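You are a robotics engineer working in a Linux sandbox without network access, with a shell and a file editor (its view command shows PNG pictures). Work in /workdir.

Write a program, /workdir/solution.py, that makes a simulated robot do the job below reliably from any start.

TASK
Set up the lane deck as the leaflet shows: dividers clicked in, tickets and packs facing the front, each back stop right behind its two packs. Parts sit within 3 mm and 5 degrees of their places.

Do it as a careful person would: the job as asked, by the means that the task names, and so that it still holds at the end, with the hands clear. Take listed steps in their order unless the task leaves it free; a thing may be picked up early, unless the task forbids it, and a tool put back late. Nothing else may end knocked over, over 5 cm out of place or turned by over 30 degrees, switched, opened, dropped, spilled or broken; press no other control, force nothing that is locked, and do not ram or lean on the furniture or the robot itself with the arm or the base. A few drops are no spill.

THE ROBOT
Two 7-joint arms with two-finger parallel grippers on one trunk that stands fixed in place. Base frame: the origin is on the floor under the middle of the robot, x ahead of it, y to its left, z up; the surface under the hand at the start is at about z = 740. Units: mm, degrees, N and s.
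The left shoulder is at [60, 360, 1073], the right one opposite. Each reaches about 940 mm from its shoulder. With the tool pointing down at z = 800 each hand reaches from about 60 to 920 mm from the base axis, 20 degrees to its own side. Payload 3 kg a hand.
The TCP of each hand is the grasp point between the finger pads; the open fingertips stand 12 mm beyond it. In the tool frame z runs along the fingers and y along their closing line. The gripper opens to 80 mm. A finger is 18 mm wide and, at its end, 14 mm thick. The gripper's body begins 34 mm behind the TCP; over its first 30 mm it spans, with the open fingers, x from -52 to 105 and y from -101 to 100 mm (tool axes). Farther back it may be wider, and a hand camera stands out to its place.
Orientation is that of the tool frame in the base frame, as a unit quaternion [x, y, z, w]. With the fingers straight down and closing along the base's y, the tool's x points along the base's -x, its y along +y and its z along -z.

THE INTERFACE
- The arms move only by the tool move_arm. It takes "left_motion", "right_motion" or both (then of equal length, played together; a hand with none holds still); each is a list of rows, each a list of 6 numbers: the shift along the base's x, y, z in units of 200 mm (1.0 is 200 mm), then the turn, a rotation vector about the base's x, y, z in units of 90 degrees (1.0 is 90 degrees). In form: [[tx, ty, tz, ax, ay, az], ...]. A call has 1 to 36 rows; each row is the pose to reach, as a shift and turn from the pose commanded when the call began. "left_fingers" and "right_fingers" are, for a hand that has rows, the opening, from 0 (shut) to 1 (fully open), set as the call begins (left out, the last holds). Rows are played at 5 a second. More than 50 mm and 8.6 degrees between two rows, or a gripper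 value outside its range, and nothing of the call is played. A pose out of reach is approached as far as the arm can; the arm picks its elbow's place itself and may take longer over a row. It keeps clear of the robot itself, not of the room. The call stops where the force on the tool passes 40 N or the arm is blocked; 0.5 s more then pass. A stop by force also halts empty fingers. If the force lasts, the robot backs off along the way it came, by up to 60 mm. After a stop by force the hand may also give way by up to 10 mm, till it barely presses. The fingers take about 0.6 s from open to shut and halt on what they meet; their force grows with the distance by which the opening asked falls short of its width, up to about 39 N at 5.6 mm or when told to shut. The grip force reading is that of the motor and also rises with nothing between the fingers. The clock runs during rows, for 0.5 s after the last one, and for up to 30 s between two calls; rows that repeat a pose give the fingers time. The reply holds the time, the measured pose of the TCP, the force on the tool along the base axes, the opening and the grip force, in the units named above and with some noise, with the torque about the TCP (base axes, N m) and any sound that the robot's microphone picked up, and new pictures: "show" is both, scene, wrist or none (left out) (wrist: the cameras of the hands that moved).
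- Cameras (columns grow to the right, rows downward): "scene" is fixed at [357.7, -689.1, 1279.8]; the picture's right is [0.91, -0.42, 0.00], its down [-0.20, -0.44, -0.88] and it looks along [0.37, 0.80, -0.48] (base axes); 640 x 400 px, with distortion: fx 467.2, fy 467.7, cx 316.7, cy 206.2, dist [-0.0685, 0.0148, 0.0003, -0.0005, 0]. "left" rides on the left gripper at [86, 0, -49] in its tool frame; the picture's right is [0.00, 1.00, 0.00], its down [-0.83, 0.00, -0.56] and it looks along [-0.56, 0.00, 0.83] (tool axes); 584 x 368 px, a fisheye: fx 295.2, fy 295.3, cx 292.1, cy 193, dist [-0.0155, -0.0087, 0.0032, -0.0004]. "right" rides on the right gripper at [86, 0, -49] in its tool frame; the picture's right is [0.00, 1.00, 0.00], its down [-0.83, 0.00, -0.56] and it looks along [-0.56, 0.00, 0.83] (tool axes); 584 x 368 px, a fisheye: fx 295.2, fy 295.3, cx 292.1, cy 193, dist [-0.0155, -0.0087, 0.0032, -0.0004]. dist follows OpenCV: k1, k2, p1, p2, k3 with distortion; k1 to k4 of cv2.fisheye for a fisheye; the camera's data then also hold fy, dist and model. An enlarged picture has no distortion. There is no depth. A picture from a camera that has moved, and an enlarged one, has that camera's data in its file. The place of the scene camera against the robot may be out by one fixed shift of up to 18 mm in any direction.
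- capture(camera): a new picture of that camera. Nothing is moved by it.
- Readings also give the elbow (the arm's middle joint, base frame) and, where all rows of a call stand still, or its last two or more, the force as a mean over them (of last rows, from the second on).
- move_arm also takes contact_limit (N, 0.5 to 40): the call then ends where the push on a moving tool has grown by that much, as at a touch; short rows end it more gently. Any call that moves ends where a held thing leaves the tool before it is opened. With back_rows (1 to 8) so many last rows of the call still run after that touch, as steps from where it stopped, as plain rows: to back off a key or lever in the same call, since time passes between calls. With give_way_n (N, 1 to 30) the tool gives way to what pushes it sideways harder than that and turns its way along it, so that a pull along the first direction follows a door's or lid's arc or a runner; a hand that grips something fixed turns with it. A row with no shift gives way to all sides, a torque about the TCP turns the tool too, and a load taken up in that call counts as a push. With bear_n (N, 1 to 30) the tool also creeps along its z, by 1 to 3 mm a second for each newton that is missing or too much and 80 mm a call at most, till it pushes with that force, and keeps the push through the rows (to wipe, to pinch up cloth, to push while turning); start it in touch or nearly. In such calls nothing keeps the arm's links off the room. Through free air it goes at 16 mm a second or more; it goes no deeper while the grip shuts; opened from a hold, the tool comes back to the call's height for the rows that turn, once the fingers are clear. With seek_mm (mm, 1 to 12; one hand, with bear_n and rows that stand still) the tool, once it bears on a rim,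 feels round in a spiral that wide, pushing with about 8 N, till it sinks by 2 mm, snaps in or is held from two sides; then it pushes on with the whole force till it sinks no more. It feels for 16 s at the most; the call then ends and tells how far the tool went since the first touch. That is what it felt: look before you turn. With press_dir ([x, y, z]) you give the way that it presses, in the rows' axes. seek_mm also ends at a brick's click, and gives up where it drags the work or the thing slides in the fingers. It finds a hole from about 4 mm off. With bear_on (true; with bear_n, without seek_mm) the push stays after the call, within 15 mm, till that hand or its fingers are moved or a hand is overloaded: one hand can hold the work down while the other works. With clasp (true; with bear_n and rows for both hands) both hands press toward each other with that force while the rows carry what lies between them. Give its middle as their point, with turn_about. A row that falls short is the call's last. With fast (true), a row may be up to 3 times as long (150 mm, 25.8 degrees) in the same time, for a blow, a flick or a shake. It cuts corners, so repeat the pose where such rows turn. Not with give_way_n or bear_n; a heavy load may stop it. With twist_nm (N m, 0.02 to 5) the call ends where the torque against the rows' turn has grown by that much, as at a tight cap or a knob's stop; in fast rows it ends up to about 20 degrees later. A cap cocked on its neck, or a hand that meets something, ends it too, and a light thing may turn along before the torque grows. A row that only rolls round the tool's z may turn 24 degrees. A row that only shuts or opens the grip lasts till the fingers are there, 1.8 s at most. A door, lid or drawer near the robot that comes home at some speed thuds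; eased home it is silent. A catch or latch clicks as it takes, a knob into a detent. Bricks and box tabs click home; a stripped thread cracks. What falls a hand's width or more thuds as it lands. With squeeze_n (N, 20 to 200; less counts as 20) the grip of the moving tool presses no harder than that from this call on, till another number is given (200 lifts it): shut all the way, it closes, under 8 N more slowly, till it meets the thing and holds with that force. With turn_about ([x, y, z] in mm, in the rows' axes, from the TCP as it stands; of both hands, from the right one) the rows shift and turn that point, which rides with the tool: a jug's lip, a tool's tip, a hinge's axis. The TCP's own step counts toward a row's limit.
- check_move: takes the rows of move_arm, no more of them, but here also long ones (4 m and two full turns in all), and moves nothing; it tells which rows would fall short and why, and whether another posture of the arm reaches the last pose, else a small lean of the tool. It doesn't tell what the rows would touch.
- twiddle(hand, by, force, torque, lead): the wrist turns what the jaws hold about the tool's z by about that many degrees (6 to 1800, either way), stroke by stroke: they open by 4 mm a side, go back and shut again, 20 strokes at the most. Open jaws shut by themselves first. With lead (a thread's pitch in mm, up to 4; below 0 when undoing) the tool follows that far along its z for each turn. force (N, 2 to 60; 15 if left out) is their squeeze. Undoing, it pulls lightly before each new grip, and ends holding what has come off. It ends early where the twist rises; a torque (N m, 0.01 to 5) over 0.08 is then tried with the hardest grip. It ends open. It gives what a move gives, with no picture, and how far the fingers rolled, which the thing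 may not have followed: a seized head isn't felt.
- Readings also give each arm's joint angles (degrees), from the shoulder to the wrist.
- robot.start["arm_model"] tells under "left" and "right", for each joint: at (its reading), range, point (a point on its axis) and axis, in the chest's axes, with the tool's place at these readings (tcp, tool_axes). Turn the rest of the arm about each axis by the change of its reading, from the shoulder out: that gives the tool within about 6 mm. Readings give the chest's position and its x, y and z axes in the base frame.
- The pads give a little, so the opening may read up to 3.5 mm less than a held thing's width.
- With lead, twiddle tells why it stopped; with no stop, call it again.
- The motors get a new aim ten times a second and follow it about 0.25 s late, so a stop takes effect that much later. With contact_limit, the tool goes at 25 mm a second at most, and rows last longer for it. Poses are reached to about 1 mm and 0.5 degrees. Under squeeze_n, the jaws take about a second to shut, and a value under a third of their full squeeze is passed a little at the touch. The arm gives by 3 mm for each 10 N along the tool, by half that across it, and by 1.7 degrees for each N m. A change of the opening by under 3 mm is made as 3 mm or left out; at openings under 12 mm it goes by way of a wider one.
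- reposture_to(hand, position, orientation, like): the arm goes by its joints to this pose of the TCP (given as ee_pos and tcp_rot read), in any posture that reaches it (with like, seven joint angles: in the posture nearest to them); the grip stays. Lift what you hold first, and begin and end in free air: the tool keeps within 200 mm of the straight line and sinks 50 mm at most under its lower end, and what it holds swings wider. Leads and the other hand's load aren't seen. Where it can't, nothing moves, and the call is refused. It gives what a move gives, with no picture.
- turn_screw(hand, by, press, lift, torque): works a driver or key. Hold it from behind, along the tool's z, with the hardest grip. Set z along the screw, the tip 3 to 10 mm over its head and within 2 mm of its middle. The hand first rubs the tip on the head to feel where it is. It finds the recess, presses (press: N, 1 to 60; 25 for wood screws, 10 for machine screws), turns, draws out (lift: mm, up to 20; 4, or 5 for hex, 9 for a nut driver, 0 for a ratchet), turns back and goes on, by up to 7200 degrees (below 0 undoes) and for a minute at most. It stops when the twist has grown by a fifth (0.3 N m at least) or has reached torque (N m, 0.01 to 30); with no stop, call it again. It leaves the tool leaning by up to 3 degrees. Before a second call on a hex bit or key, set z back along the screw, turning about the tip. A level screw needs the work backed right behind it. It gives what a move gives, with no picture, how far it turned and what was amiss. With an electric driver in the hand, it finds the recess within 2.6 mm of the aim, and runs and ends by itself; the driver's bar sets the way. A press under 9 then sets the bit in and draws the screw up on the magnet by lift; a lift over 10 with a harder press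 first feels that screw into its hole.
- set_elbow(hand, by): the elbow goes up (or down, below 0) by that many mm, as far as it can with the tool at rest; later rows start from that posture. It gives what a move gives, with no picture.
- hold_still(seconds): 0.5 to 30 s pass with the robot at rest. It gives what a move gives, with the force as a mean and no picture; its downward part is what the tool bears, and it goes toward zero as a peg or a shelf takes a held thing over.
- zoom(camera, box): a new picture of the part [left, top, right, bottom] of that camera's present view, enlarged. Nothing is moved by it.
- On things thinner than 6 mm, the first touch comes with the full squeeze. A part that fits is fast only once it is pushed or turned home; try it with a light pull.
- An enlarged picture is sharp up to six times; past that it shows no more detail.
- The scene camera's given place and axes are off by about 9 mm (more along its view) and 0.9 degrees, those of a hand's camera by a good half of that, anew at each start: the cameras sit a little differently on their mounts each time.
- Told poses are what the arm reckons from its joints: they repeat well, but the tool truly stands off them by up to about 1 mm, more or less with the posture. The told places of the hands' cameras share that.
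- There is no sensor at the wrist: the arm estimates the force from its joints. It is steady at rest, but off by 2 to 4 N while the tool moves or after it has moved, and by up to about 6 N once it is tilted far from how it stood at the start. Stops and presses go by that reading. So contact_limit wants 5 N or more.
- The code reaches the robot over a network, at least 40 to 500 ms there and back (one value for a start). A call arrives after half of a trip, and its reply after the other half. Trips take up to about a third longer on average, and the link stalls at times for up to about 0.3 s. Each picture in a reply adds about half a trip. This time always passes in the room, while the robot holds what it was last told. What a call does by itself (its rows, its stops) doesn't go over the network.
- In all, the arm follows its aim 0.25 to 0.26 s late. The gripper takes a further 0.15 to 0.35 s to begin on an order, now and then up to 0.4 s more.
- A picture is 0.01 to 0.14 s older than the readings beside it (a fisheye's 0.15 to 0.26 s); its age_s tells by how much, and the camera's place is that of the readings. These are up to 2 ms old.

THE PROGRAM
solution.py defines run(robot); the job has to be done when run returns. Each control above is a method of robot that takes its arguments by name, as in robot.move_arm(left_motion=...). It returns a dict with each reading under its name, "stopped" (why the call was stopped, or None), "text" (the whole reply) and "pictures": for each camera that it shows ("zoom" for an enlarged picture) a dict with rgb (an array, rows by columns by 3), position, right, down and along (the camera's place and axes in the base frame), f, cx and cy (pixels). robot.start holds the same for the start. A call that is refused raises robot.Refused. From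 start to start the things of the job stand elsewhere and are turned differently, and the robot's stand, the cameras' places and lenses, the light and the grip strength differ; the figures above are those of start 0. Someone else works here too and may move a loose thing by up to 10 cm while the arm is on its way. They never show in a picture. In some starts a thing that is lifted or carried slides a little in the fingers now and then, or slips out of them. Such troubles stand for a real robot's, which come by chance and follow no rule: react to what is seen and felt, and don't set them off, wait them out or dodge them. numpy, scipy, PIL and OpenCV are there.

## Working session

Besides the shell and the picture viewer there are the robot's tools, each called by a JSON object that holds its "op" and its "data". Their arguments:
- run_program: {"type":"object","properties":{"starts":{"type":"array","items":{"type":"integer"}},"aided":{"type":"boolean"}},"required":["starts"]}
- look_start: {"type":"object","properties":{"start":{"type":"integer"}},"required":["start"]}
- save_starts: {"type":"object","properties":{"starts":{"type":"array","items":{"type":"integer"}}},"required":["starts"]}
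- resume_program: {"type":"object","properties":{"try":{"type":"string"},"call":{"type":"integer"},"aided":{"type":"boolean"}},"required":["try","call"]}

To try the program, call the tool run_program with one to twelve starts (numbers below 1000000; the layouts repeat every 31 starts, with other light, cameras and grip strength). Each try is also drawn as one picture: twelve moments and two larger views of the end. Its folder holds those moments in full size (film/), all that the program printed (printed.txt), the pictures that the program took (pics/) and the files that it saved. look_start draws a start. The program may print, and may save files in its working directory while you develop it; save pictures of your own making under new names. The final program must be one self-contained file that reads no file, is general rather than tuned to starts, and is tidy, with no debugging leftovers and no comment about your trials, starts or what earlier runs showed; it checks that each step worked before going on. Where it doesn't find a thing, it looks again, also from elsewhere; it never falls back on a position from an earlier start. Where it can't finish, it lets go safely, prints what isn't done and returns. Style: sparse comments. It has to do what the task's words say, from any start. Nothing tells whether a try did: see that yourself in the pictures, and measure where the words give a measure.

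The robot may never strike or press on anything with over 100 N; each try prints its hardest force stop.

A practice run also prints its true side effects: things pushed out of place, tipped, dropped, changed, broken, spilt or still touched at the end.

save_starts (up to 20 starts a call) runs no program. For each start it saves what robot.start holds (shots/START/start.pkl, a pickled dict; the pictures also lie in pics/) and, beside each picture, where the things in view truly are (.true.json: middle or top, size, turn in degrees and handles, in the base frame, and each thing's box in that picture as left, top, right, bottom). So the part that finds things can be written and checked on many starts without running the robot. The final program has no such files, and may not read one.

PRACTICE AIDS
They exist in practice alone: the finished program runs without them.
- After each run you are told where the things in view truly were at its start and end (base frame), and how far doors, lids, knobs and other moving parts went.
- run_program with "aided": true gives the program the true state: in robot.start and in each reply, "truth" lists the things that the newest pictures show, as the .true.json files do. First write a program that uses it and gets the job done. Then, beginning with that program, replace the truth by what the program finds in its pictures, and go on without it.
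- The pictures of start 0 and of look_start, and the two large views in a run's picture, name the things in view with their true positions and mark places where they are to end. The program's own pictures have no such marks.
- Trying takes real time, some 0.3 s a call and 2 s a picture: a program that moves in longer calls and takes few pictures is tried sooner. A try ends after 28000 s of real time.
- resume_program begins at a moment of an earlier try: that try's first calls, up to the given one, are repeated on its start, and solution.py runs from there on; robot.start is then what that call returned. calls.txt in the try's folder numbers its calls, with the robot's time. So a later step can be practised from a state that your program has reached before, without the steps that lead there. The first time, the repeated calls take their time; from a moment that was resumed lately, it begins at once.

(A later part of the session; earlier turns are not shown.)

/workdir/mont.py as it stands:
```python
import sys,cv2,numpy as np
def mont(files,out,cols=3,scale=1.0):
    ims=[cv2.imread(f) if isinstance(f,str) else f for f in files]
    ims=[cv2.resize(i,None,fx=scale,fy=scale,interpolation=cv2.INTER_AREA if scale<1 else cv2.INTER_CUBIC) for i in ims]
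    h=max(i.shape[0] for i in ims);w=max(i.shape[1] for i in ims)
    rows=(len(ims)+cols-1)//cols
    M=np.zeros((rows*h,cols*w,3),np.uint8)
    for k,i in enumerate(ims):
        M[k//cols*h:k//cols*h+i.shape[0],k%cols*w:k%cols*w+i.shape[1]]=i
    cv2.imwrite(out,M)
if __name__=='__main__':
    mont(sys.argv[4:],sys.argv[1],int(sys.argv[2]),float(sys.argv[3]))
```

```bash
cd /workdir; cat > base.py <<'E'
import numpy as np, cv2, pickle
from scipy.spatial.transform import Rotation as Rot
def tool_rot(yaw,pitch=0):
    return Rot.from_euler('z',yaw,degrees=True)*Rot.from_euler('y',pitch,degrees=True)*Rot.from_quat([0,1,0,0])
class H:
    def __init__(s,robot,side):
        s.r=robot;s.side=side
        s.p=np.array(robot.start[side+'_ee_pos']);s.R=Rot.from_quat(robot.start[side+'_tcp_rot'])
    def go(s,p,R,step=40,**k):
        p=np.array(p,float);d=p-s.p;rv=(R*s.R.inv()).as_rotvec(degrees=True)
        n=int(max(1,np.ceil(np.linalg.norm(d)/step),np.ceil(np.linalg.norm(rv)/8)))
        rows=[list(d*(i/n)/200)+list(rv*(i/n)/90) for i in range(1,n+1)]
        rows+=[rows[-1]]*2
        o=s.r.move_arm(**{s.side+'_motion':rows},**k)
        s.p=p;s.R=R
        print(s.side,p,o[s.side+'_ee_pos'],o['stopped'],o['time_s'])
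        return o
E
cat base.py > solution.py; cat >> solution.py <<'E'
def run(robot):
    print(robot.start['truth'])
    r=H(robot,'right');l=H(robot,'left')
    l.go([500,450,1080],tool_rot(0))
    o=r.go([720,0,1000],tool_rot(0,-25),show='both')
    print(o['text']); print(o.keys())
    robot.zoom(camera='right',box=[100,0,484,242])
    o=r.go([600,50,1000],tool_rot(0,30),show='wrist')
    o=r.go([620,70,880],tool_rot(0,0),show='wrist')
    o=r.go([560,70,830],tool_rot(0,0),show='wrist')
    o=r.go([560,-170,860],tool_rot(0,0),show='wrist')
    o=r.go([500,-250,1000],tool_rot(0,0),show='wrist')
    o=l.go([760,300,900],tool_rot(36,0),show='wrist')
    o=l.go([580,330,880],tool_rot(0,0),show='wrist')
    o=l.go([600,400,860],tool_rot(-90,0),show='wrist')
E
```

```text
(no output)
```

{"op": "run_program", "data": {"starts": [0], "aided": true}}

```text
start 0: the program ran to its end; ended at 23 s after 11 calls; force stops 0; side effects: none; picture: runs/004_start0/film.png
truly, at the start (base frame, mm): aloe price fence middle [775.0, 365.0, 766.0], turned -54.0 degrees; back stop middle [807.0, 252.0, 788.0], turned -54.0 degrees; aloe mini wipes pack middle [624.0, -177.0, 768.0], turned -116.0 degrees; aloe mini wipes pack middle [820.0, -167.0, 768.0], turned -66.0 degrees; peach price fence middle [807.0, 388.0, 766.0], turned -54.0 degrees; back stop middle [839.0, 276.0, 788.0], turned -54.0 degrees; peach mini wipes pack middle [687.0, -170.0, 768.0], turned -86.0 degrees; peach mini wipes pack middle [478.0, -200.0, 768.0], turned -54.0 degrees; violet price fence middle [742.0, 341.0, 766.0], turned -54.0 degrees; back stop middle [872.0, 299.0, 788.0], turned -54.0 degrees; violet mini wipes pack middle [761.0, -79.0, 768.0], turned -92.0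 degrees; violet mini wipes pack middle [697.0, -318.0, 768.0], turned -85.0 degrees; lane divider middle [610.0, 270.0, 766.0], turned -96.0 degrees; lane divider middle [599.0, 311.0, 766.0], turned -86.0 degrees; lane divider middle [607.0, 358.0, 766.0], turned -82.0 degrees; lane divider middle [608.0, 427.0, 766.0], turned -62.0 degrees
truly, at the end (base frame, mm): aloe price fence middle [775.0, 365.0, 766.0], turned -54.0 degrees; back stop middle [807.0, 252.0, 788.0], turned -54.0 degrees; aloe mini wipes pack middle [624.0, -177.0, 768.0], turned -116.0 degrees; aloe mini wipes pack middle [820.0, -167.0, 768.0], turned -66.0 degrees; peach price fence middle [807.0, 388.0, 766.0], turned -54.0 degrees; back stop middle [839.0, 276.0, 788.0], turned -54.0 degrees; peach mini wipes pack middle [687.0, -170.0, 768.0], turned -86.0 degrees; peach mini wipes pack middle [478.0, -200.0, 768.0], turned -54.0 degrees; violet price fence middle [742.0, 341.0, 766.0], turned -54.0 degrees; back stop middle [872.0, 299.0, 788.0], turned -54.0 degrees; violet mini wipes pack middle [761.0, -79.0, 768.0], turned -92.0 degrees; violet mini wipes pack middle [697.0, -318.0, 768.0], turned -85.0 degrees; lane divider middle [610.0, 270.0, 766.0], turned -96.0 degrees; lane divider middle [599.0, 311.0, 766.0], turned -86.0 degrees; lane divider middle [607.0, 358.0, 766.0], turned -82.0 degrees; lane divider middle [608.0, 427.0, 766.0], turned -62.0 degrees
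740.0, 796.0]}, {'name': 'lane divider', 'centre': [610.0, 270.0, 766.0], 'size': [14.0, 118.0, 52.0], 'yaw': -96.0, 'tilt': 0, 'foot_top_z': [740.0, 792.0]}, {'name': 'lane divider', 'centre': [599.0, 311.0, 766.0], 'size': [14.0, 118.0, 52.0], 'yaw': -86.0, 'tilt': 0, 'foot_top_z': [740.0, 792.0]}, {'name': 'lane divider', 'centre': [607.0, 358.0, 766.0], 'size': [14.0, 118.0, 52.0], 'yaw': -82.0, 'tilt': 0, 'foot_top_z': [740.0, 792.0]}, {'name': 'lane divider', 'centre': [608.0, 427.0, 766.0], 'size': [14.0, 118.0, 52.0], 'yaw': -62.0, 'tilt': 0, 'foot_top_z': [740.0, 792.0]}]
left [ 500.  450. 1080.] [499.6, 450.2, 1079.6] None 1.6
right [ 720.    0. 1000.] [719.2, 0.1, 999.4] None 3.8
time_s: 3.8
left_ee_pos: [499.7, 450.2, 1079.6]
left_tcp_rot: [-0.001, 1.0, 0.0, 0.001]
left_contact_force: [-0.6, 0.9, -0.6]
left_mean force: [-0.46, 0.88, -0.74]
left_wrist_torque: [0.02, -0.13, 0.06]
left_finger_gap: 79.9
left_gripper_force: 0.1
left_joint angles: [-6.8, -17.5, -4.5, 136.2, -1.5, 61.1, -10.2]
left_elbow: [43.1, 363.9, 1398.8]
right_ee_pos: [719.2, 0.1, 999.4]
right_tcp_rot: [0.001, 0.976, 0.001, 0.216]
right_contact_force: [-1.1, 0.4, -1.3]
right_mean force: [-0.35, 0.56, -1.16]
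right_wrist_torque: [-0.23, -0.32, -0.09]
right_finger_gap: 79.9
right_gripper_force: 0.1
right_joint angles: [27.9, 30.1, 2.4, 93.5, -22.5, 36.5, 45.8]
right_elbow: [260.9, -249.0, 1305.0]
right joints allow a turn about the tool's z of: [110.0, -270.0]
chest position: [-0.2, 0.0, 1073.1]
chest axes: [[1.0, 0.0001, 0.0], [-0.0001, 1.0, 0.0], [0.0, 0.0, 1.0]]
dict_keys(['stopped', 'text', 'time_s', 'left_ee_pos', 'left_tcp_rot', 'left_contact_force', 'left_mean force', 'left_wrist_torque', 'left_finger_gap', 'left_gripper_force', 'left_joint angles', 'left_elbow', 'right_ee_pos', 'right_tcp_rot', 'right_contact_force', 'right_mean force', 'right_wrist_torque', 'right_finger_gap', 'right_gripper_force', 'right_joint angles', 'right_elbow', "right joints allow a turn about the tool's z of", 'chest position', 'chest axes', 'truth', 'pictures'])
right [ 600.   50. 1000.] [599.8, 50.0, 999.8] None 6.5
right [620.  70. 880.] [620.1, 69.7, 879.8] None 8.4
right [560.  70. 830.] [559.6, 70.1, 829.8] None 9.8
right [ 560. -170.  860.] [559.8, -170.4, 859.9] None 12.3
right [ 500. -250. 1000.] [499.9, -249.4, 999.8] None 14.3
left [760. 300. 900.] [759.9, 300.0, 899.8] None 17.2
left [580. 330. 880.] [579.7, 330.5, 879.9] None 19.3
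left [600. 400. 860.] [599.8, 399.7, 860.0] None 22.7
```

```bash
cd /workdir; ls runs/004_start0 runs/004_start0/pics; cat runs/004_start0/calls.txt | cut -c1-200; head -c 3000 runs/004_start0/printed.txt; cat runs/004_start0/pics/*zoom*.json | head -c 600; python3 mont.py v/a.png 3 1.1 runs/004_start0/pics/*.png
```

```text
runs/004_start0:
calls.txt
film
film.png
pics
printed.txt
solution.py

runs/004_start0/pics:
000_left.json
000_left.png
000_right.json
000_right.png
000_scene.json
000_scene.png
002_right.json
002_right.png
002_scene.json
002_scene.png
003_zoom.json
003_zoom.png
004_right.json
004_right.png
005_right.json
005_right.png
006_right.json
006_right.png
008_right.json
008_right.png
009_right.json
009_right.png
010_left.json
010_left.png
012_left.json
012_left.png
013_left.json
013_left.png
1 1.6 s move_arm
2 3.8 s move_arm
3 4.0 s zoom
4 6.5 s move_arm
5 8.4 s move_arm
6 9.8 s move_arm
7 12.3 s move_arm
8 14.3 s move_arm
9 17.2 s move_arm
10 19.3 s move_arm
11 22.7 s move_arm
[{'name': 'aloe price fence', 'centre': [775.0, 365.0, 766.0], 'size': [72.0, 4.0, 40.0], 'yaw': -54.0, 'tilt': 0, 'foot_top_z': [746.0, 786.0]}, {'name': 'back stop', 'centre': [807.0, 252.0, 788.0], 'size': [46.0, 4.0, 84.0], 'yaw': -54.0, 'tilt': 0, 'foot_top_z': [746.0, 830.0]}, {'name': 'aloe mini wipes pack', 'centre': [624.0, -177.0, 768.0], 'size': [72.0, 26.0, 56.0], 'yaw': -116.0, 'tilt': 0, 'foot_top_z': [740.0, 796.0]}, {'name': 'aloe mini wipes pack', 'centre': [820.0, -167.0, 768.0], 'size': [72.0, 26.0, 56.0], 'yaw': -66.0, 'tilt': 0, 'foot_top_z': [740.0, 796.0]}, {'name': 'peach price fence', 'centre': [807.0, 388.0, 766.0], 'size': [72.0, 4.0, 40.0], 'yaw': -54.0, 'tilt': 0, 'foot_top_z': [746.0, 786.0]}, {'name': 'back stop', 'centre': [839.0, 276.0, 788.0], 'size':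 [46.0, 4.0, 84.0], 'yaw': -54.0, 'tilt': 0, 'foot_top_z': [746.0, 830.0]}, {'name': 'peach mini wipes pack', 'centre': [687.0, -170.0, 768.0], 'size': [72.0, 26.0, 56.0], 'yaw': -86.0, 'tilt': 0, 'foot_top_z': [740.0, 796.0]}, {'name': 'peach mini wipes pack', 'centre': [478.0, -200.0, 768.0], 'size': [72.0, 26.0, 56.0], 'yaw': -54.0, 'tilt': 0, 'foot_top_z': [740.0, 796.0]}, {'name': 'violet price fence', 'centre': [742.0, 341.0, 766.0], 'size': [72.0, 4.0, 40.0], 'yaw': -54.0, 'tilt': 0, 'foot_top_z': [746.0, 786.0]}, {'name': 'back stop', 'centre': [872.0, 299.0, 788.0], 'size': [46.0, 4.0, 84.0], 'yaw': -54.0, 'tilt': 0, 'foot_top_z': [746.0, 830.0]}, {'name': 'violet mini wipes pack', 'centre': [761.0, -79.0, 768.0], 'size': [72.0, 26.0, 56.0], 'yaw': -92.0, 'tilt': 0, 'foot_top_z': [740.0, 796.0]}, {'name': 'violet mini wipes pack', 'centre': [697.0, -318.0, 768.0], 'size': [72.0, 26.0, 56.0], 'yaw': -85.0, 'tilt': 0, 'foot_top_z': [740.0, 796.0]}, {'name': 'lane divider', 'centre': [610.0, 270.0, 766.0], 'size': [14.0, 118.0, 52.0], 'yaw': -96.0, 'tilt': 0, 'foot_top_z': [740.0, 792.0]}, {'name': 'lane divider', 'centre': [599.0, 311.0, 766.0], 'size': [14.0, 118.0, 52.0], 'yaw': -86.0, 'tilt': 0, 'foot_top_z': [740.0, 792.0]}, {'name': 'lane divider', 'centre': [607.0, 358.0, 766.0], 'size': [14.0, 118.0, 52.0], 'yaw': -82.0, 'tilt': 0, 'foot_top_z': [740.0, 792.0]}, {'name': 'lane divider', 'centre': [608.0, 427.0, 766.0], 'size': [14.0, 118.0, 52.0], 'yaw': -62.0, 'tilt': 0, 'foot_top_z': [740.0, 792.0]}]
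left [ 500.  450. 1080.] [499.6, 450.2, 1079.6] None 1.6
right [ 720.    0. 1000.] [719.2, 0.1, 999.4] None 3.8
time_s: 3.8
left_ee_pos: [499.7, 450.2, 1079.6]
left_tcp_rot: [-0.001, 1.0, 0.0, 0.001]
left_contact_force: [-0.6, 0.9, -0.6]
left_mean force: [-0.46, 0.88, -0.74]
left_wrist_torque: [0.02, -0.13, 0.06]
left_finger_gap: 79.9
left_gripper_force: 0.1
left_joint angles: [-6.8, -17.5, -4.5, 136.2, -1.5, 61.1, -10.2]
left_elbow: [43.1, 363.9, 1398.8]
right_ee_pos: [719.2, 0.1, 999.4]
right_tcp_rot: [0.001, 0.976, 0.001, 0.216]
right_contact_force: [-1.1, 0.4, -1.3]
right_mean force: [-0.35, 0.56, -1.16]
right_wrist_torque: [-0.23, -0.32, -0.09]
right{"position": [620.5, -0.3, 1006.9], "right": [0.001, 1.0, 0.0034], "down": [0.5133, -0.0034, 0.8582], "along": [0.8582, 0.0009, -0.5133], "f": 302.7, "cx": 292.0, "cy": 408.5, "age_s": 0.247}
```

View /workdir/runs/004_start0/film.png

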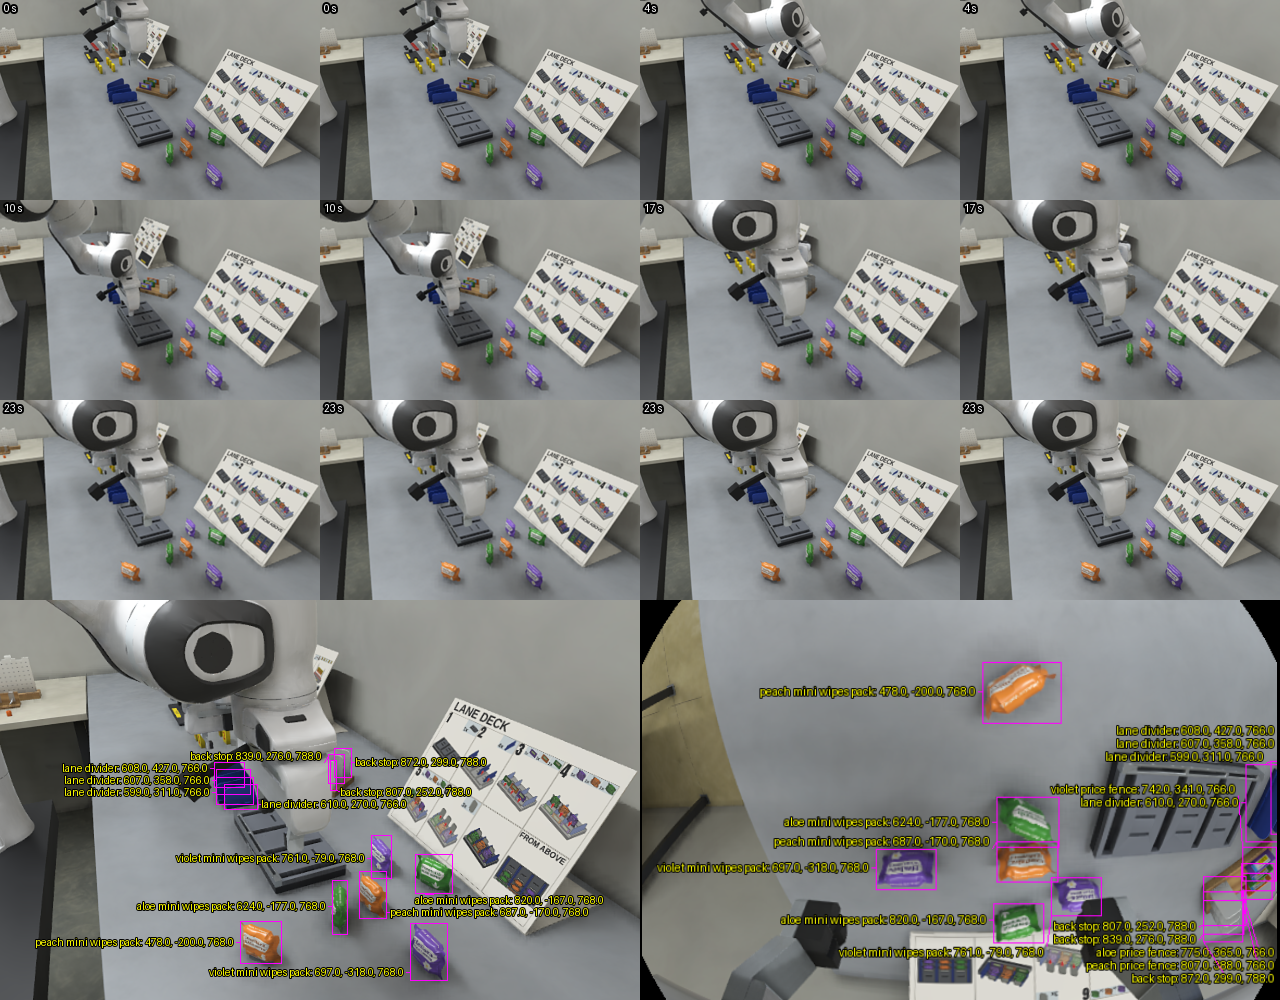

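View /workdir/v/a.png

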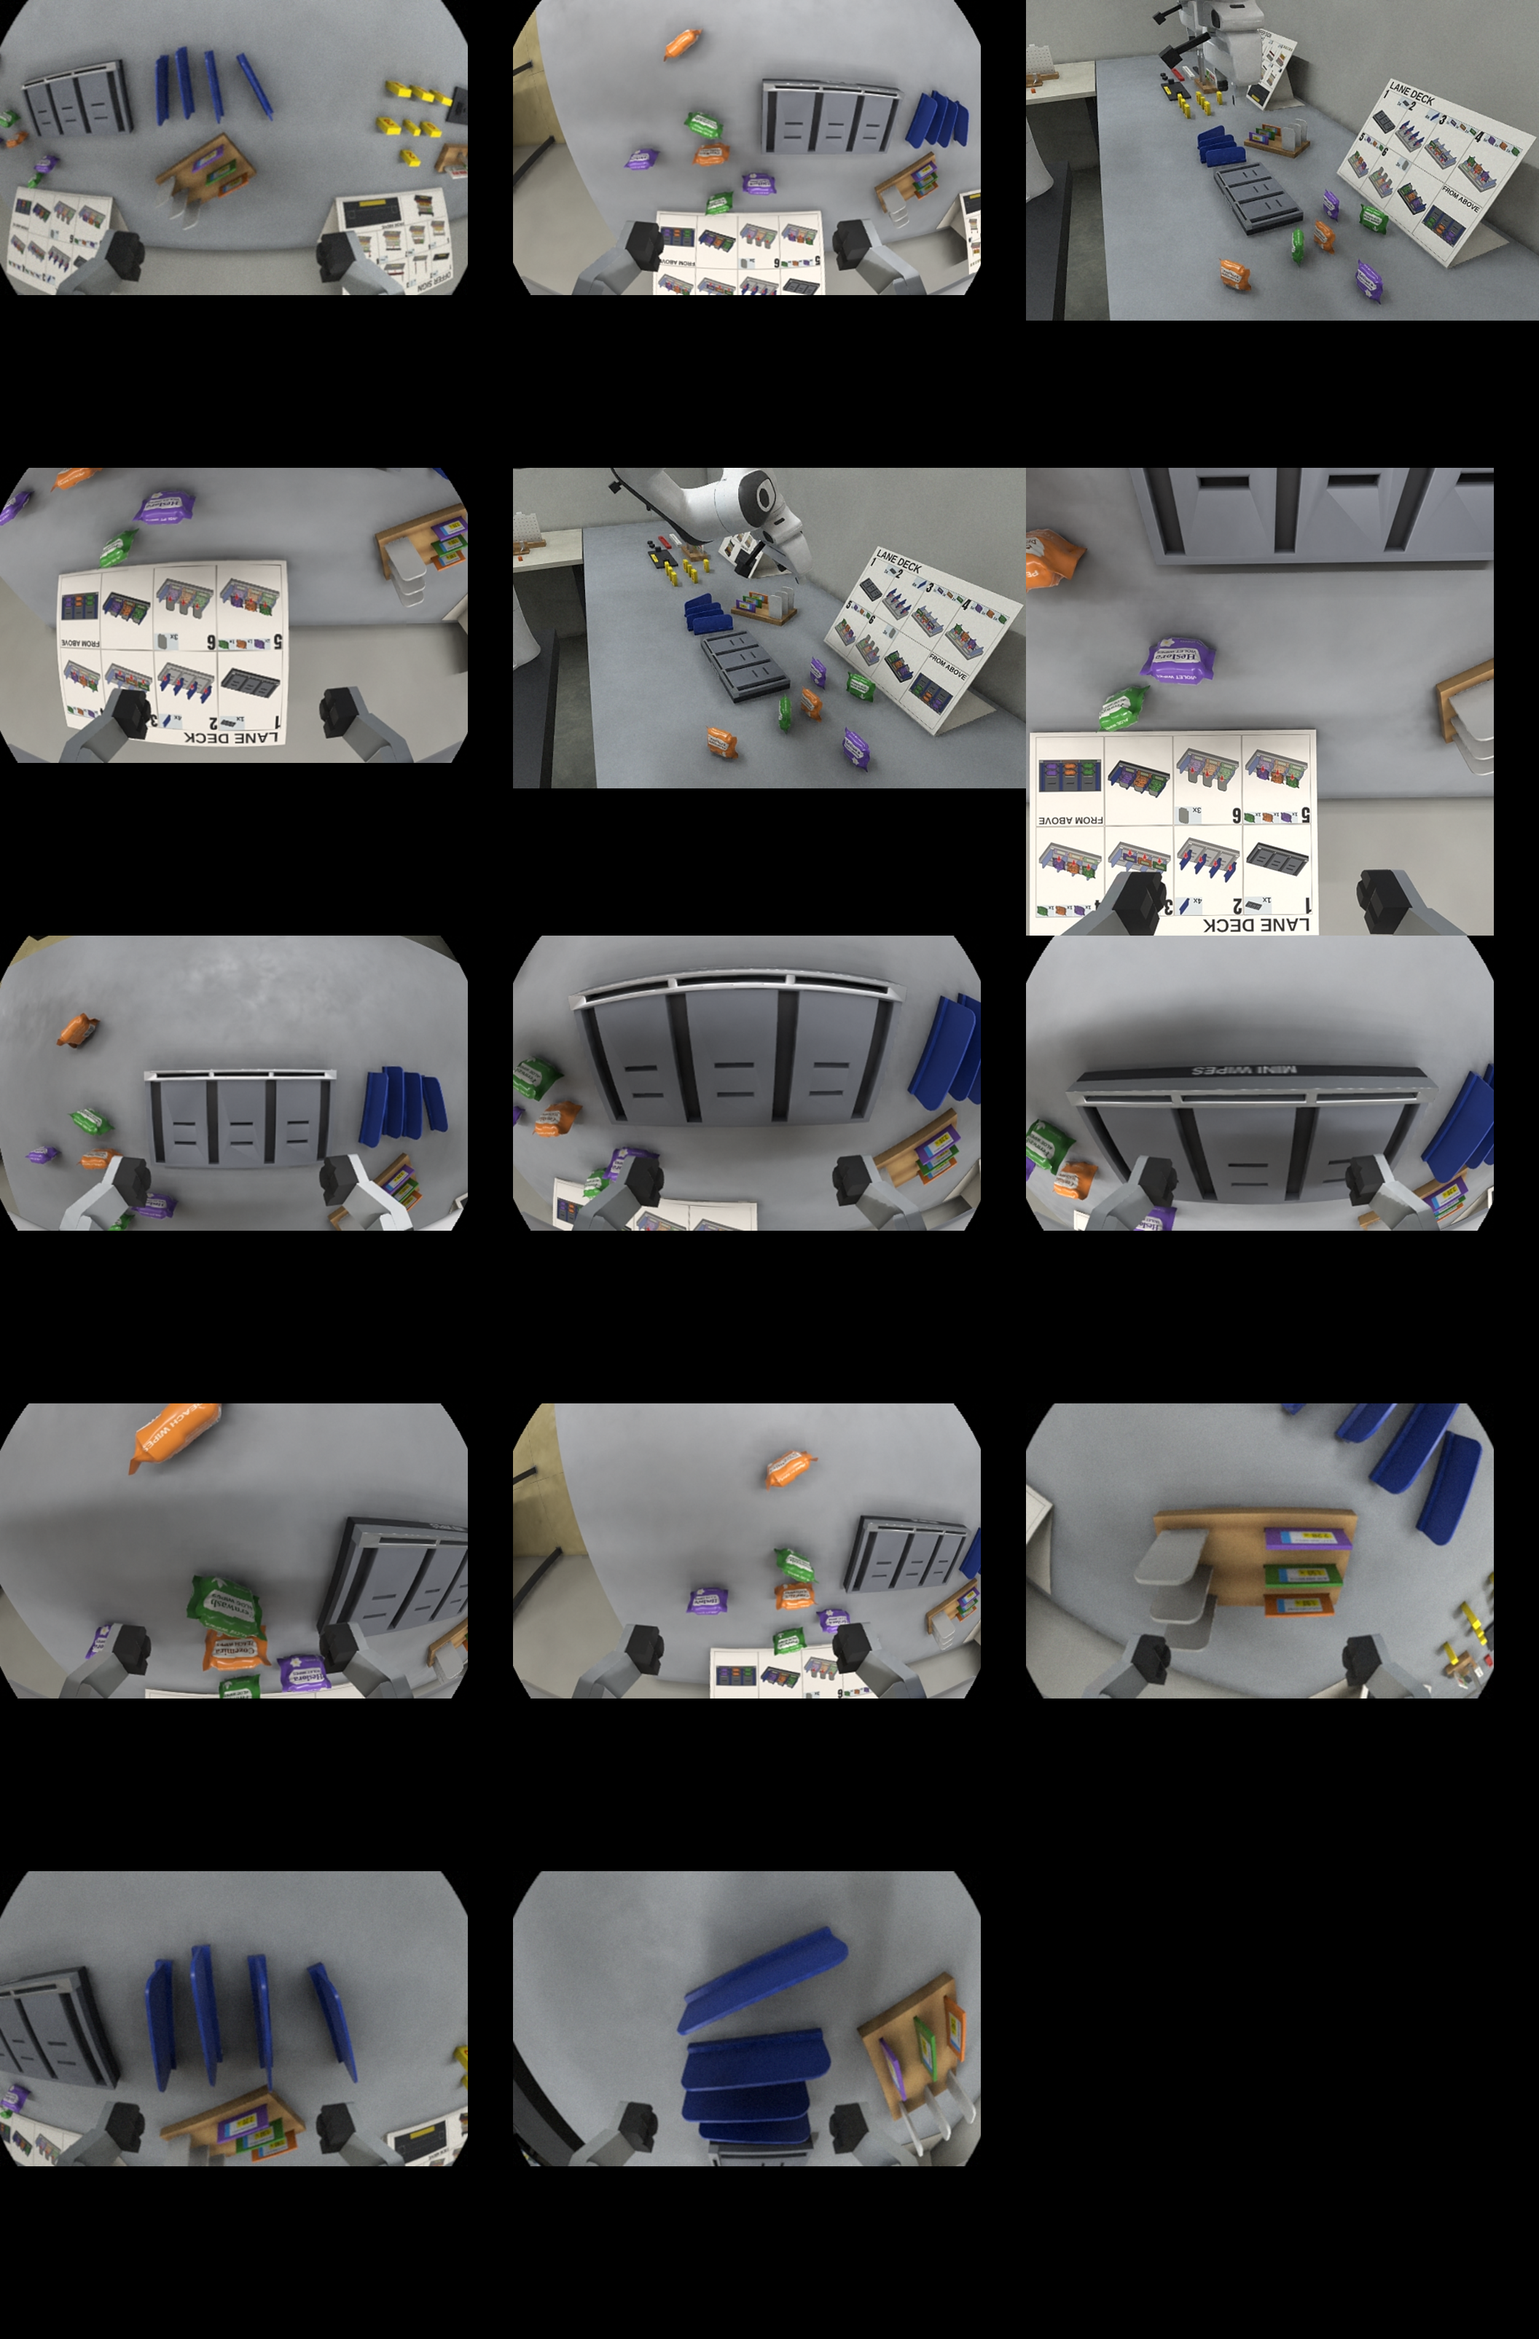

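```bash
cd /workdir; cat >> base.py <<'E'
def project(c,P):
    d=np.atleast_2d(P)-c['position']
    x,y,z=d@c['right'],d@c['down'],d@c['along']
    if c.get('model')=='fisheye':
        r=np.hypot(x,y)+1e-9;t=np.arctan2(r,z);k=c['dist']
        td=t*(1+k[0]*t**2+k[1]*t**4+k[2]*t**6+k[3]*t**8)
        u,v=x/r*td,y/r*td
    elif c.get('model')=='radial':
        a,b=x/z,y/z;r2=a*a+b*b;k=c['dist'];s=1+k[0]*r2+k[1]*r2*r2+k[4]*r2**3
        u=a*s+2*k[2]*a*b+k[3]*(r2+2*a*a);v=b*s+k[2]*(r2+2*b*b)+2*k[3]*a*b
    else: u,v=x/z,y/z
    return np.c_[c['cx']+c['f']*u,c['cy']+c.get('fy',c['f'])*v]
def zoom_at(robot,name,cam,P,half):
    u,v=project(cam,P)[0]
    o=robot.zoom(camera=name,box=[int(u-half),int(v-half),int(u+half),int(v+half)])
    z=o['pictures']['zoom'];print('zoom',u,v,half,z['rgb'].shape,z['f'],z['cx'],z['cy'],z['along'],cam['along'],o['time_s'])
    return z
E
cat base.py > solution.py; cat >> solution.py <<'E'
def run(robot):
    r=H(robot,'right');l=H(robot,'left')
    l.go([500,450,1080],tool_rot(0))
    o=r.go([740,-80,1000],tool_rot(0,-35),show='wrist')
    for b in ([292,60,400,170],[190,60,300,170],[292,160,400,270],[190,160,300,270]):
        z=robot.zoom(camera='right',box=b)['pictures']['zoom'];print({k:v for k,v in z.items() if k!='rgb'})
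    o=r.go([610,70,1000],tool_rot(0,30),show='wrist')
    c=o['pictures']['right']
    zoom_at(robot,'right',c,[620,70,760],130)
    zoom_at(robot,'right',c,[580,-10,760],50)
    o=r.go([680,-60,900],tool_rot(90,0),show='wrist')
    c=o['pictures']['right']
    zoom_at(robot,'right',c,[620,0,760],120)
    o=r.go([500,-250,1000],tool_rot(0,0),show='wrist')
    o=l.go([600,400,860],tool_rot(-90,0),show='wrist')
    c=o['pictures']['left']
    zoom_at(robot,'left',c,[608,427,766],120)
    o=l.go([540,400,820],tool_rot(28,-20),show='wrist')
    c=o['pictures']['left']
    zoom_at(robot,'left',c,[608,427,766],100)
E
```

```text
(no output)
```

{"op": "run_program", "data": {"starts": [0]}}

```text
start 0: the program crashed; ended at 7 s after 8 calls; force stops 0; side effects: none; picture: runs/005_start0/film.png
truly, at the start (base frame, mm): aloe price fence middle [775.0, 365.0, 766.0], turned -54.0 degrees; back stop middle [807.0, 252.0, 788.0], turned -54.0 degrees; aloe mini wipes pack middle [624.0, -177.0, 768.0], turned -116.0 degrees; aloe mini wipes pack middle [820.0, -167.0, 768.0], turned -66.0 degrees; peach price fence middle [807.0, 388.0, 766.0], turned -54.0 degrees; back stop middle [839.0, 276.0, 788.0], turned -54.0 degrees; peach mini wipes pack middle [687.0, -170.0, 768.0], turned -86.0 degrees; peach mini wipes pack middle [478.0, -200.0, 768.0], turned -54.0 degrees; violet price fence middle [742.0, 341.0, 766.0], turned -54.0 degrees; back stop middle [872.0, 299.0, 788.0], turned -54.0 degrees; violet mini wipes pack middle [761.0, -79.0, 768.0], turned -92.0 degrees; violet mini wipes pack middle [697.0, -318.0, 768.0], turned -85.0 degrees; lane divider middle [610.0, 270.0, 766.0], turned -96.0 degrees; lane divider middle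 [599.0, 311.0, 766.0], turned -86.0 degrees; lane divider middle [607.0, 358.0, 766.0], turned -82.0 degrees; lane divider middle [608.0, 427.0, 766.0], turned -62.0 degrees
truly, at the end (base frame, mm): aloe price fence middle [775.0, 365.0, 766.0], turned -54.0 degrees; back stop middle [807.0, 252.0, 788.0], turned -54.0 degrees; aloe mini wipes pack middle [624.0, -177.0, 768.0], turned -116.0 degrees; aloe mini wipes pack middle [820.0, -167.0, 768.0], turned -66.0 degrees; peach price fence middle [807.0, 388.0, 766.0], turned -54.0 degrees; back stop middle [839.0, 276.0, 788.0], turned -54.0 degrees; peach mini wipes pack middle [687.0, -170.0, 768.0], turned -86.0 degrees; peach mini wipes pack middle [478.0, -200.0, 768.0], turned -54.0 degrees; violet price fence middle [742.0, 341.0, 766.0], turned -54.0 degrees; back stop middle [872.0, 299.0, 788.0], turned -54.0 degrees; violet mini wipes pack middle [761.0, -79.0, 768.0], turned -92.0 degrees; violet mini wipes pack middle [697.0, -318.0, 768.0], turned -85.0 degrees; lane divider middle [610.0, 270.0, 766.0], turned -96.0 degrees; lane divider middle [599.0, 311.0, 766.0], turned -86.0 degrees; lane divider middle [607.0, 358.0, 766.0], turned -82.0 degrees; lane divider middle [608.0, 427.0, 766.0], turned -62.0 degrees
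left [ 500.  450. 1080.] [500.0, 449.9, 1079.7] None 1.6
right [ 740.  -80. 1000.] [739.7, -79.7, 999.5] None 3.8
{'position': array([640.9, -80.1, 989.7]), 'right': array([5.e-04, 1.e+00, 3.e-03]), 'down': array([ 0.3577, -0.003 ,  0.9339]), 'along': array([ 9.339e-01,  5.000e-04, -3.577e-01]), 'f': 1343.3, 'cx': 12.5, 'cy': 688.5, 'age_s': 0.244}
{'position': array([641. , -80.1, 989.7]), 'right': array([5.0e-04, 1.0e+00, 2.9e-03]), 'down': array([ 0.3577, -0.0029,  0.9339]), 'along': array([ 9.339e-01,  5.000e-04, -3.577e-01]), 'f': 1351.7, 'cx': 536.9, 'cy': 689.1, 'age_s': 0.25}
{'position': array([640.9, -80.1, 989.7]), 'right': array([5.e-04, 1.e+00, 3.e-03]), 'down': array([ 0.3576, -0.003 ,  0.9339]), 'along': array([ 9.339e-01,  5.000e-04, -3.576e-01]), 'f': 1463.1, 'cx': 4.1, 'cy': 172.5, 'age_s': 0.257}
{'position': array([641. , -80.1, 989.7]), 'right': array([5.0e-04, 1.0e+00, 2.9e-03]), 'down': array([ 0.3576, -0.0029,  0.9339]), 'along': array([ 9.339e-01,  5.000e-04, -3.576e-01]), 'f': 1466.4, 'cx': 543.5, 'cy': 172.9, 'age_s': 0.23}
right [ 610.   70. 1000.] [609.3, 69.5, 1000.1] None 7.2
Traceback (most recent call last):
  File "solution.py", line 43, in run
    zoom_at(robot,'right',c,[620,70,760],130)
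    ~~~~~~~^^^^^^^^^^^^^^^^^^^^^^^^^^^^^^^^^^
  File "solution.py", line 33, in zoom_at
    z=o['pictures']['zoom'];print('zoom',u,v,half,z['rgb'].shape,z['f'],z['cx'],z['cy'],z['along'],cam['along'],o['time_s'])
                                                                                                                ~^^^^^^^^^^
KeyError: 'time_s'
```

```bash
cd /workdir; sed -i "s/,o\['time_s'\])$/)/" base.py solution.py; sed -i "s/print(s.side,p,o\[s.side+'_ee_pos'\],o\['stopped'\])/print(s.side,p,o[s.side+'_ee_pos'],o['stopped'],o['time_s'])/" base.py solution.py; ls runs/005_start0/pics/*.png; python3 - <<'E'
import cv2,glob
from mont import mont
f=sorted(glob.glob('runs/005_start0/pics/*zoom.png'))
im=[cv2.rotate(cv2.imread(x),cv2.ROTATE_180) for x in f[:4]]
mont([im[2],im[3],im[0],im[1]],'v/a.png',2,1.4)
E
```

```text
runs/005_start0/pics/000_left.png
runs/005_start0/pics/000_right.png
runs/005_start0/pics/000_scene.png
runs/005_start0/pics/002_right.png
runs/005_start0/pics/003_zoom.png
runs/005_start0/pics/004_zoom.png
runs/005_start0/pics/005_zoom.png
runs/005_start0/pics/006_zoom.png
runs/005_start0/pics/007_right.png
runs/005_start0/pics/009_zoom.png
```

View /workdir/v/a.png

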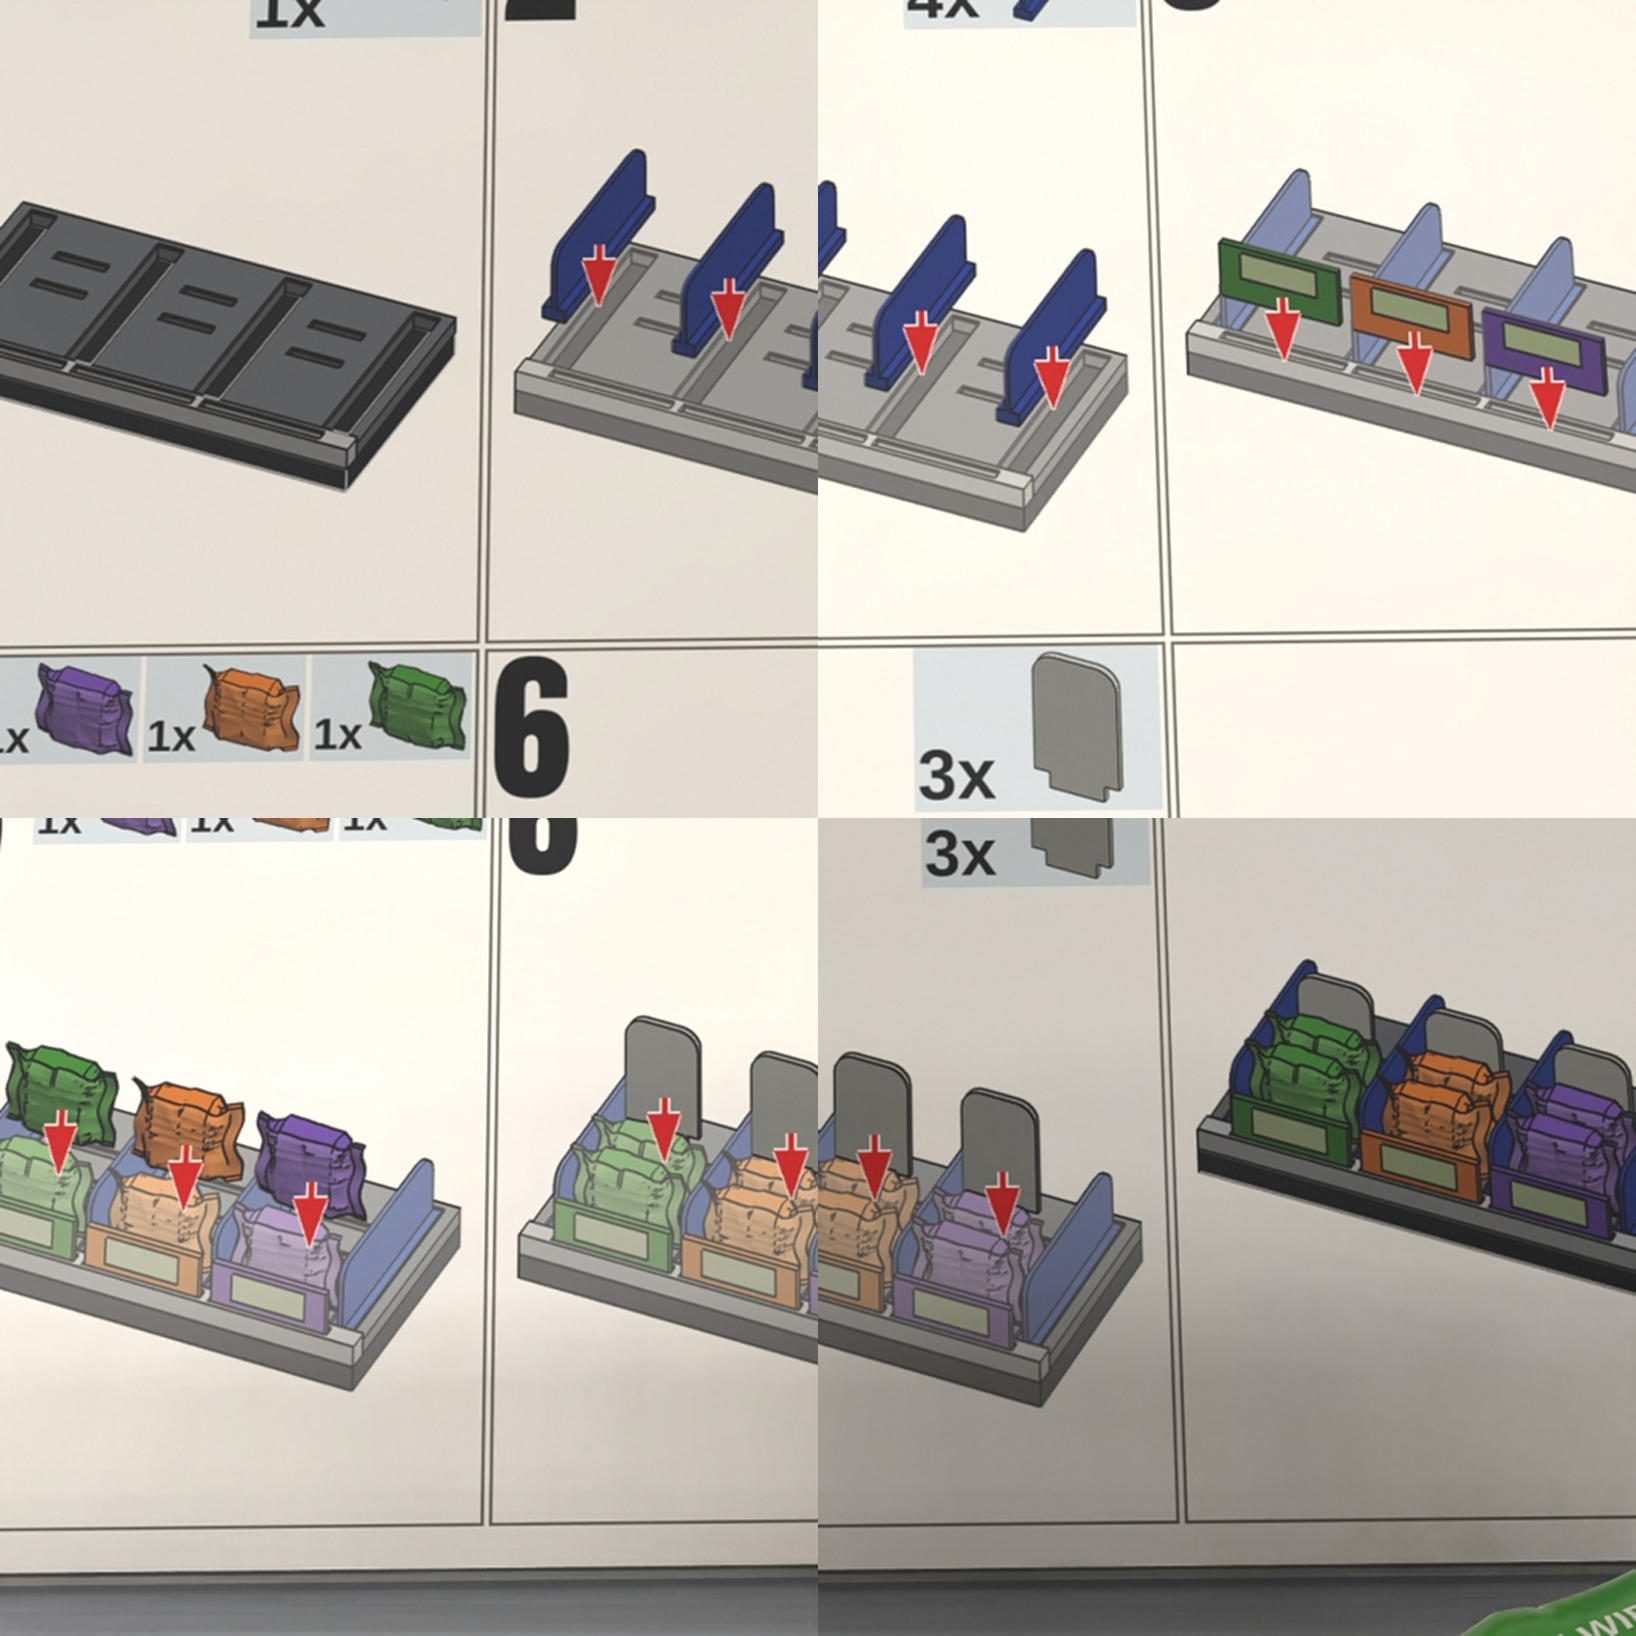

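{"op": "run_program", "data": {"starts": [0], "aided": true}}

```text
start 0: the program ran to its end; ended at 22 s after 16 calls; force stops 0; side effects: none; picture: runs/006_start0/film.png
truly, at the start (base frame, mm): aloe price fence middle [775.0, 365.0, 766.0], turned -54.0 degrees; back stop middle [807.0, 252.0, 788.0], turned -54.0 degrees; aloe mini wipes pack middle [624.0, -177.0, 768.0], turned -116.0 degrees; aloe mini wipes pack middle [820.0, -167.0, 768.0], turned -66.0 degrees; peach price fence middle [807.0, 388.0, 766.0], turned -54.0 degrees; back stop middle [839.0, 276.0, 788.0], turned -54.0 degrees; peach mini wipes pack middle [687.0, -170.0, 768.0], turned -86.0 degrees; peach mini wipes pack middle [478.0, -200.0, 768.0], turned -54.0 degrees; violet price fence middle [742.0, 341.0, 766.0], turned -54.0 degrees; back stop middle [872.0, 299.0, 788.0], turned -54.0 degrees; violet mini wipes pack middle [761.0, -79.0, 768.0], turned -92.0 degrees; violet mini wipes pack middle [697.0, -318.0, 768.0], turned -85.0 degrees; lane divider middle [610.0, 270.0, 766.0], turned -96.0 degrees; lane divider middle [599.0, 311.0, 766.0], turned -86.0 degrees; lane divider middle [607.0, 358.0, 766.0], turned -82.0 degrees; lane divider middle [608.0, 427.0, 766.0], turned -62.0 degrees
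truly, at the end (base frame, mm): aloe price fence middle [775.0, 365.0, 766.0], turned -54.0 degrees; back stop middle [807.0, 252.0, 788.0], turned -54.0 degrees; aloe mini wipes pack middle [624.0, -177.0, 768.0], turned -116.0 degrees; aloe mini wipes pack middle [820.0, -167.0, 768.0], turned -66.0 degrees; peach price fence middle [807.0, 388.0, 766.0], turned -54.0 degrees; back stop middle [839.0, 276.0, 788.0], turned -54.0 degrees; peach mini wipes pack middle [687.0, -170.0, 768.0], turned -86.0 degrees; peach mini wipes pack middle [478.0, -200.0, 768.0], turned -54.0 degrees; violet price fence middle [742.0, 341.0, 766.0], turned -54.0 degrees; back stop middle [872.0, 299.0, 788.0], turned -54.0 degrees; violet mini wipes pack middle [761.0, -79.0, 768.0], turned -92.0 degrees; violet mini wipes pack middle [697.0, -318.0, 768.0], turned -85.0 degrees; lane divider middle [610.0, 270.0, 766.0], turned -96.0 degrees; lane divider middle [599.0, 311.0, 766.0], turned -86.0 degrees; lane divider middle [607.0, 358.0, 766.0], turned -82.0 degrees; lane divider middle [608.0, 427.0, 766.0], turned -62.0 degrees
left [ 500.  450. 1080.] [500.0, 449.9, 1079.7] None 1.6
right [ 740.  -80. 1000.] [739.7, -79.7, 999.5] None 3.8
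{'position': array([640.9, -80.1, 989.7]), 'right': array([5.e-04, 1.e+00, 3.e-03]), 'down': array([ 0.3577, -0.003 ,  0.9339]), 'along': array([ 9.339e-01,  5.000e-04, -3.577e-01]), 'f': 1343.3, 'cx': 12.5, 'cy': 688.5, 'age_s': 0.244}
{'position': array([641. , -80.1, 989.7]), 'right': array([5.0e-04, 1.0e+00, 2.9e-03]), 'down': array([ 0.3577, -0.0029,  0.9339]), 'along': array([ 9.339e-01,  5.000e-04, -3.577e-01]), 'f': 1351.7, 'cx': 536.9, 'cy': 689.1, 'age_s': 0.25}
{'position': array([640.9, -80.1, 989.7]), 'right': array([5.e-04, 1.e+00, 3.e-03]), 'down': array([ 0.3576, -0.003 ,  0.9339]), 'along': array([ 9.339e-01,  5.000e-04, -3.576e-01]), 'f': 1463.1, 'cx': 4.1, 'cy': 172.5, 'age_s': 0.257}
{'position': array([641. , -80.1, 989.7]), 'right': array([5.0e-04, 1.0e+00, 2.9e-03]), 'down': array([ 0.3576, -0.0029,  0.9339]), 'along': array([ 9.339e-01,  5.000e-04, -3.576e-01]), 'f': 1466.4, 'cx': 543.5, 'cy': 172.9, 'age_s': 0.23}
right [ 610.   70. 1000.] [609.3, 69.5, 1000.1] None 7.2
zoom 292.9405619672361 226.3459735624794 130 (584, 584, 3) 541.2 292.2 208.6 [ 7.160e-02 -8.000e-04 -9.974e-01] [ 7.140e-02 -8.000e-04 -9.974e-01]
zoom 221.96818567310328 190.37538793307712 50 (584, 584, 3) 1577.0 696.7 309.6 [ 0.0717 -0.001  -0.9974] [ 7.140e-02 -8.000e-04 -9.974e-01]
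right [680. -60. 900.] [679.5, -60.2, 900.0] None 10.9
zoom 363.91406011820374 211.6099790689559 120 (584, 584, 3) 559.0 105.6 240.8 [-0.0009  0.5645 -0.8254] [-0.001   0.5646 -0.8253]
right [ 500. -250. 1000.] [499.5, -249.7, 1000.1] None 14.6
left [600. 400. 860.] [599.5, 399.9, 859.6] None 18.1
zoom 309.9496377492634 129.95958862402185 120 (584, 584, 3) 567.8 244.1 460.7 [-0.0019 -0.5651 -0.8251] [-0.0022 -0.565  -0.8251]
left [540. 400. 820.] [539.6, 400.6, 820.1] None 22.3
zoom 278.47576431653874 260.92112624718345 100 (584, 584, 3) 722.1 337.2 87.8 [ 0.7146  0.3811 -0.5867] [ 0.7145  0.3812 -0.5867]
```

```bash
cd /workdir; python3 - <<'E'
import cv2,glob
from mont import mont
f=sorted(glob.glob('runs/006_start0/pics/*zoom.png'))
print(f)
im=[cv2.rotate(cv2.imread(x),cv2.ROTATE_180) for x in f[4:]]
mont(im,'v/a.png',3,1.1)
E
```

```text
['runs/006_start0/pics/003_zoom.png', 'runs/006_start0/pics/004_zoom.png', 'runs/006_start0/pics/005_zoom.png', 'runs/006_start0/pics/006_zoom.png', 'runs/006_start0/pics/009_zoom.png', 'runs/006_start0/pics/010_zoom.png', 'runs/006_start0/pics/012_zoom.png', 'runs/006_start0/pics/016_zoom.png', 'runs/006_start0/pics/019_zoom.png']
```

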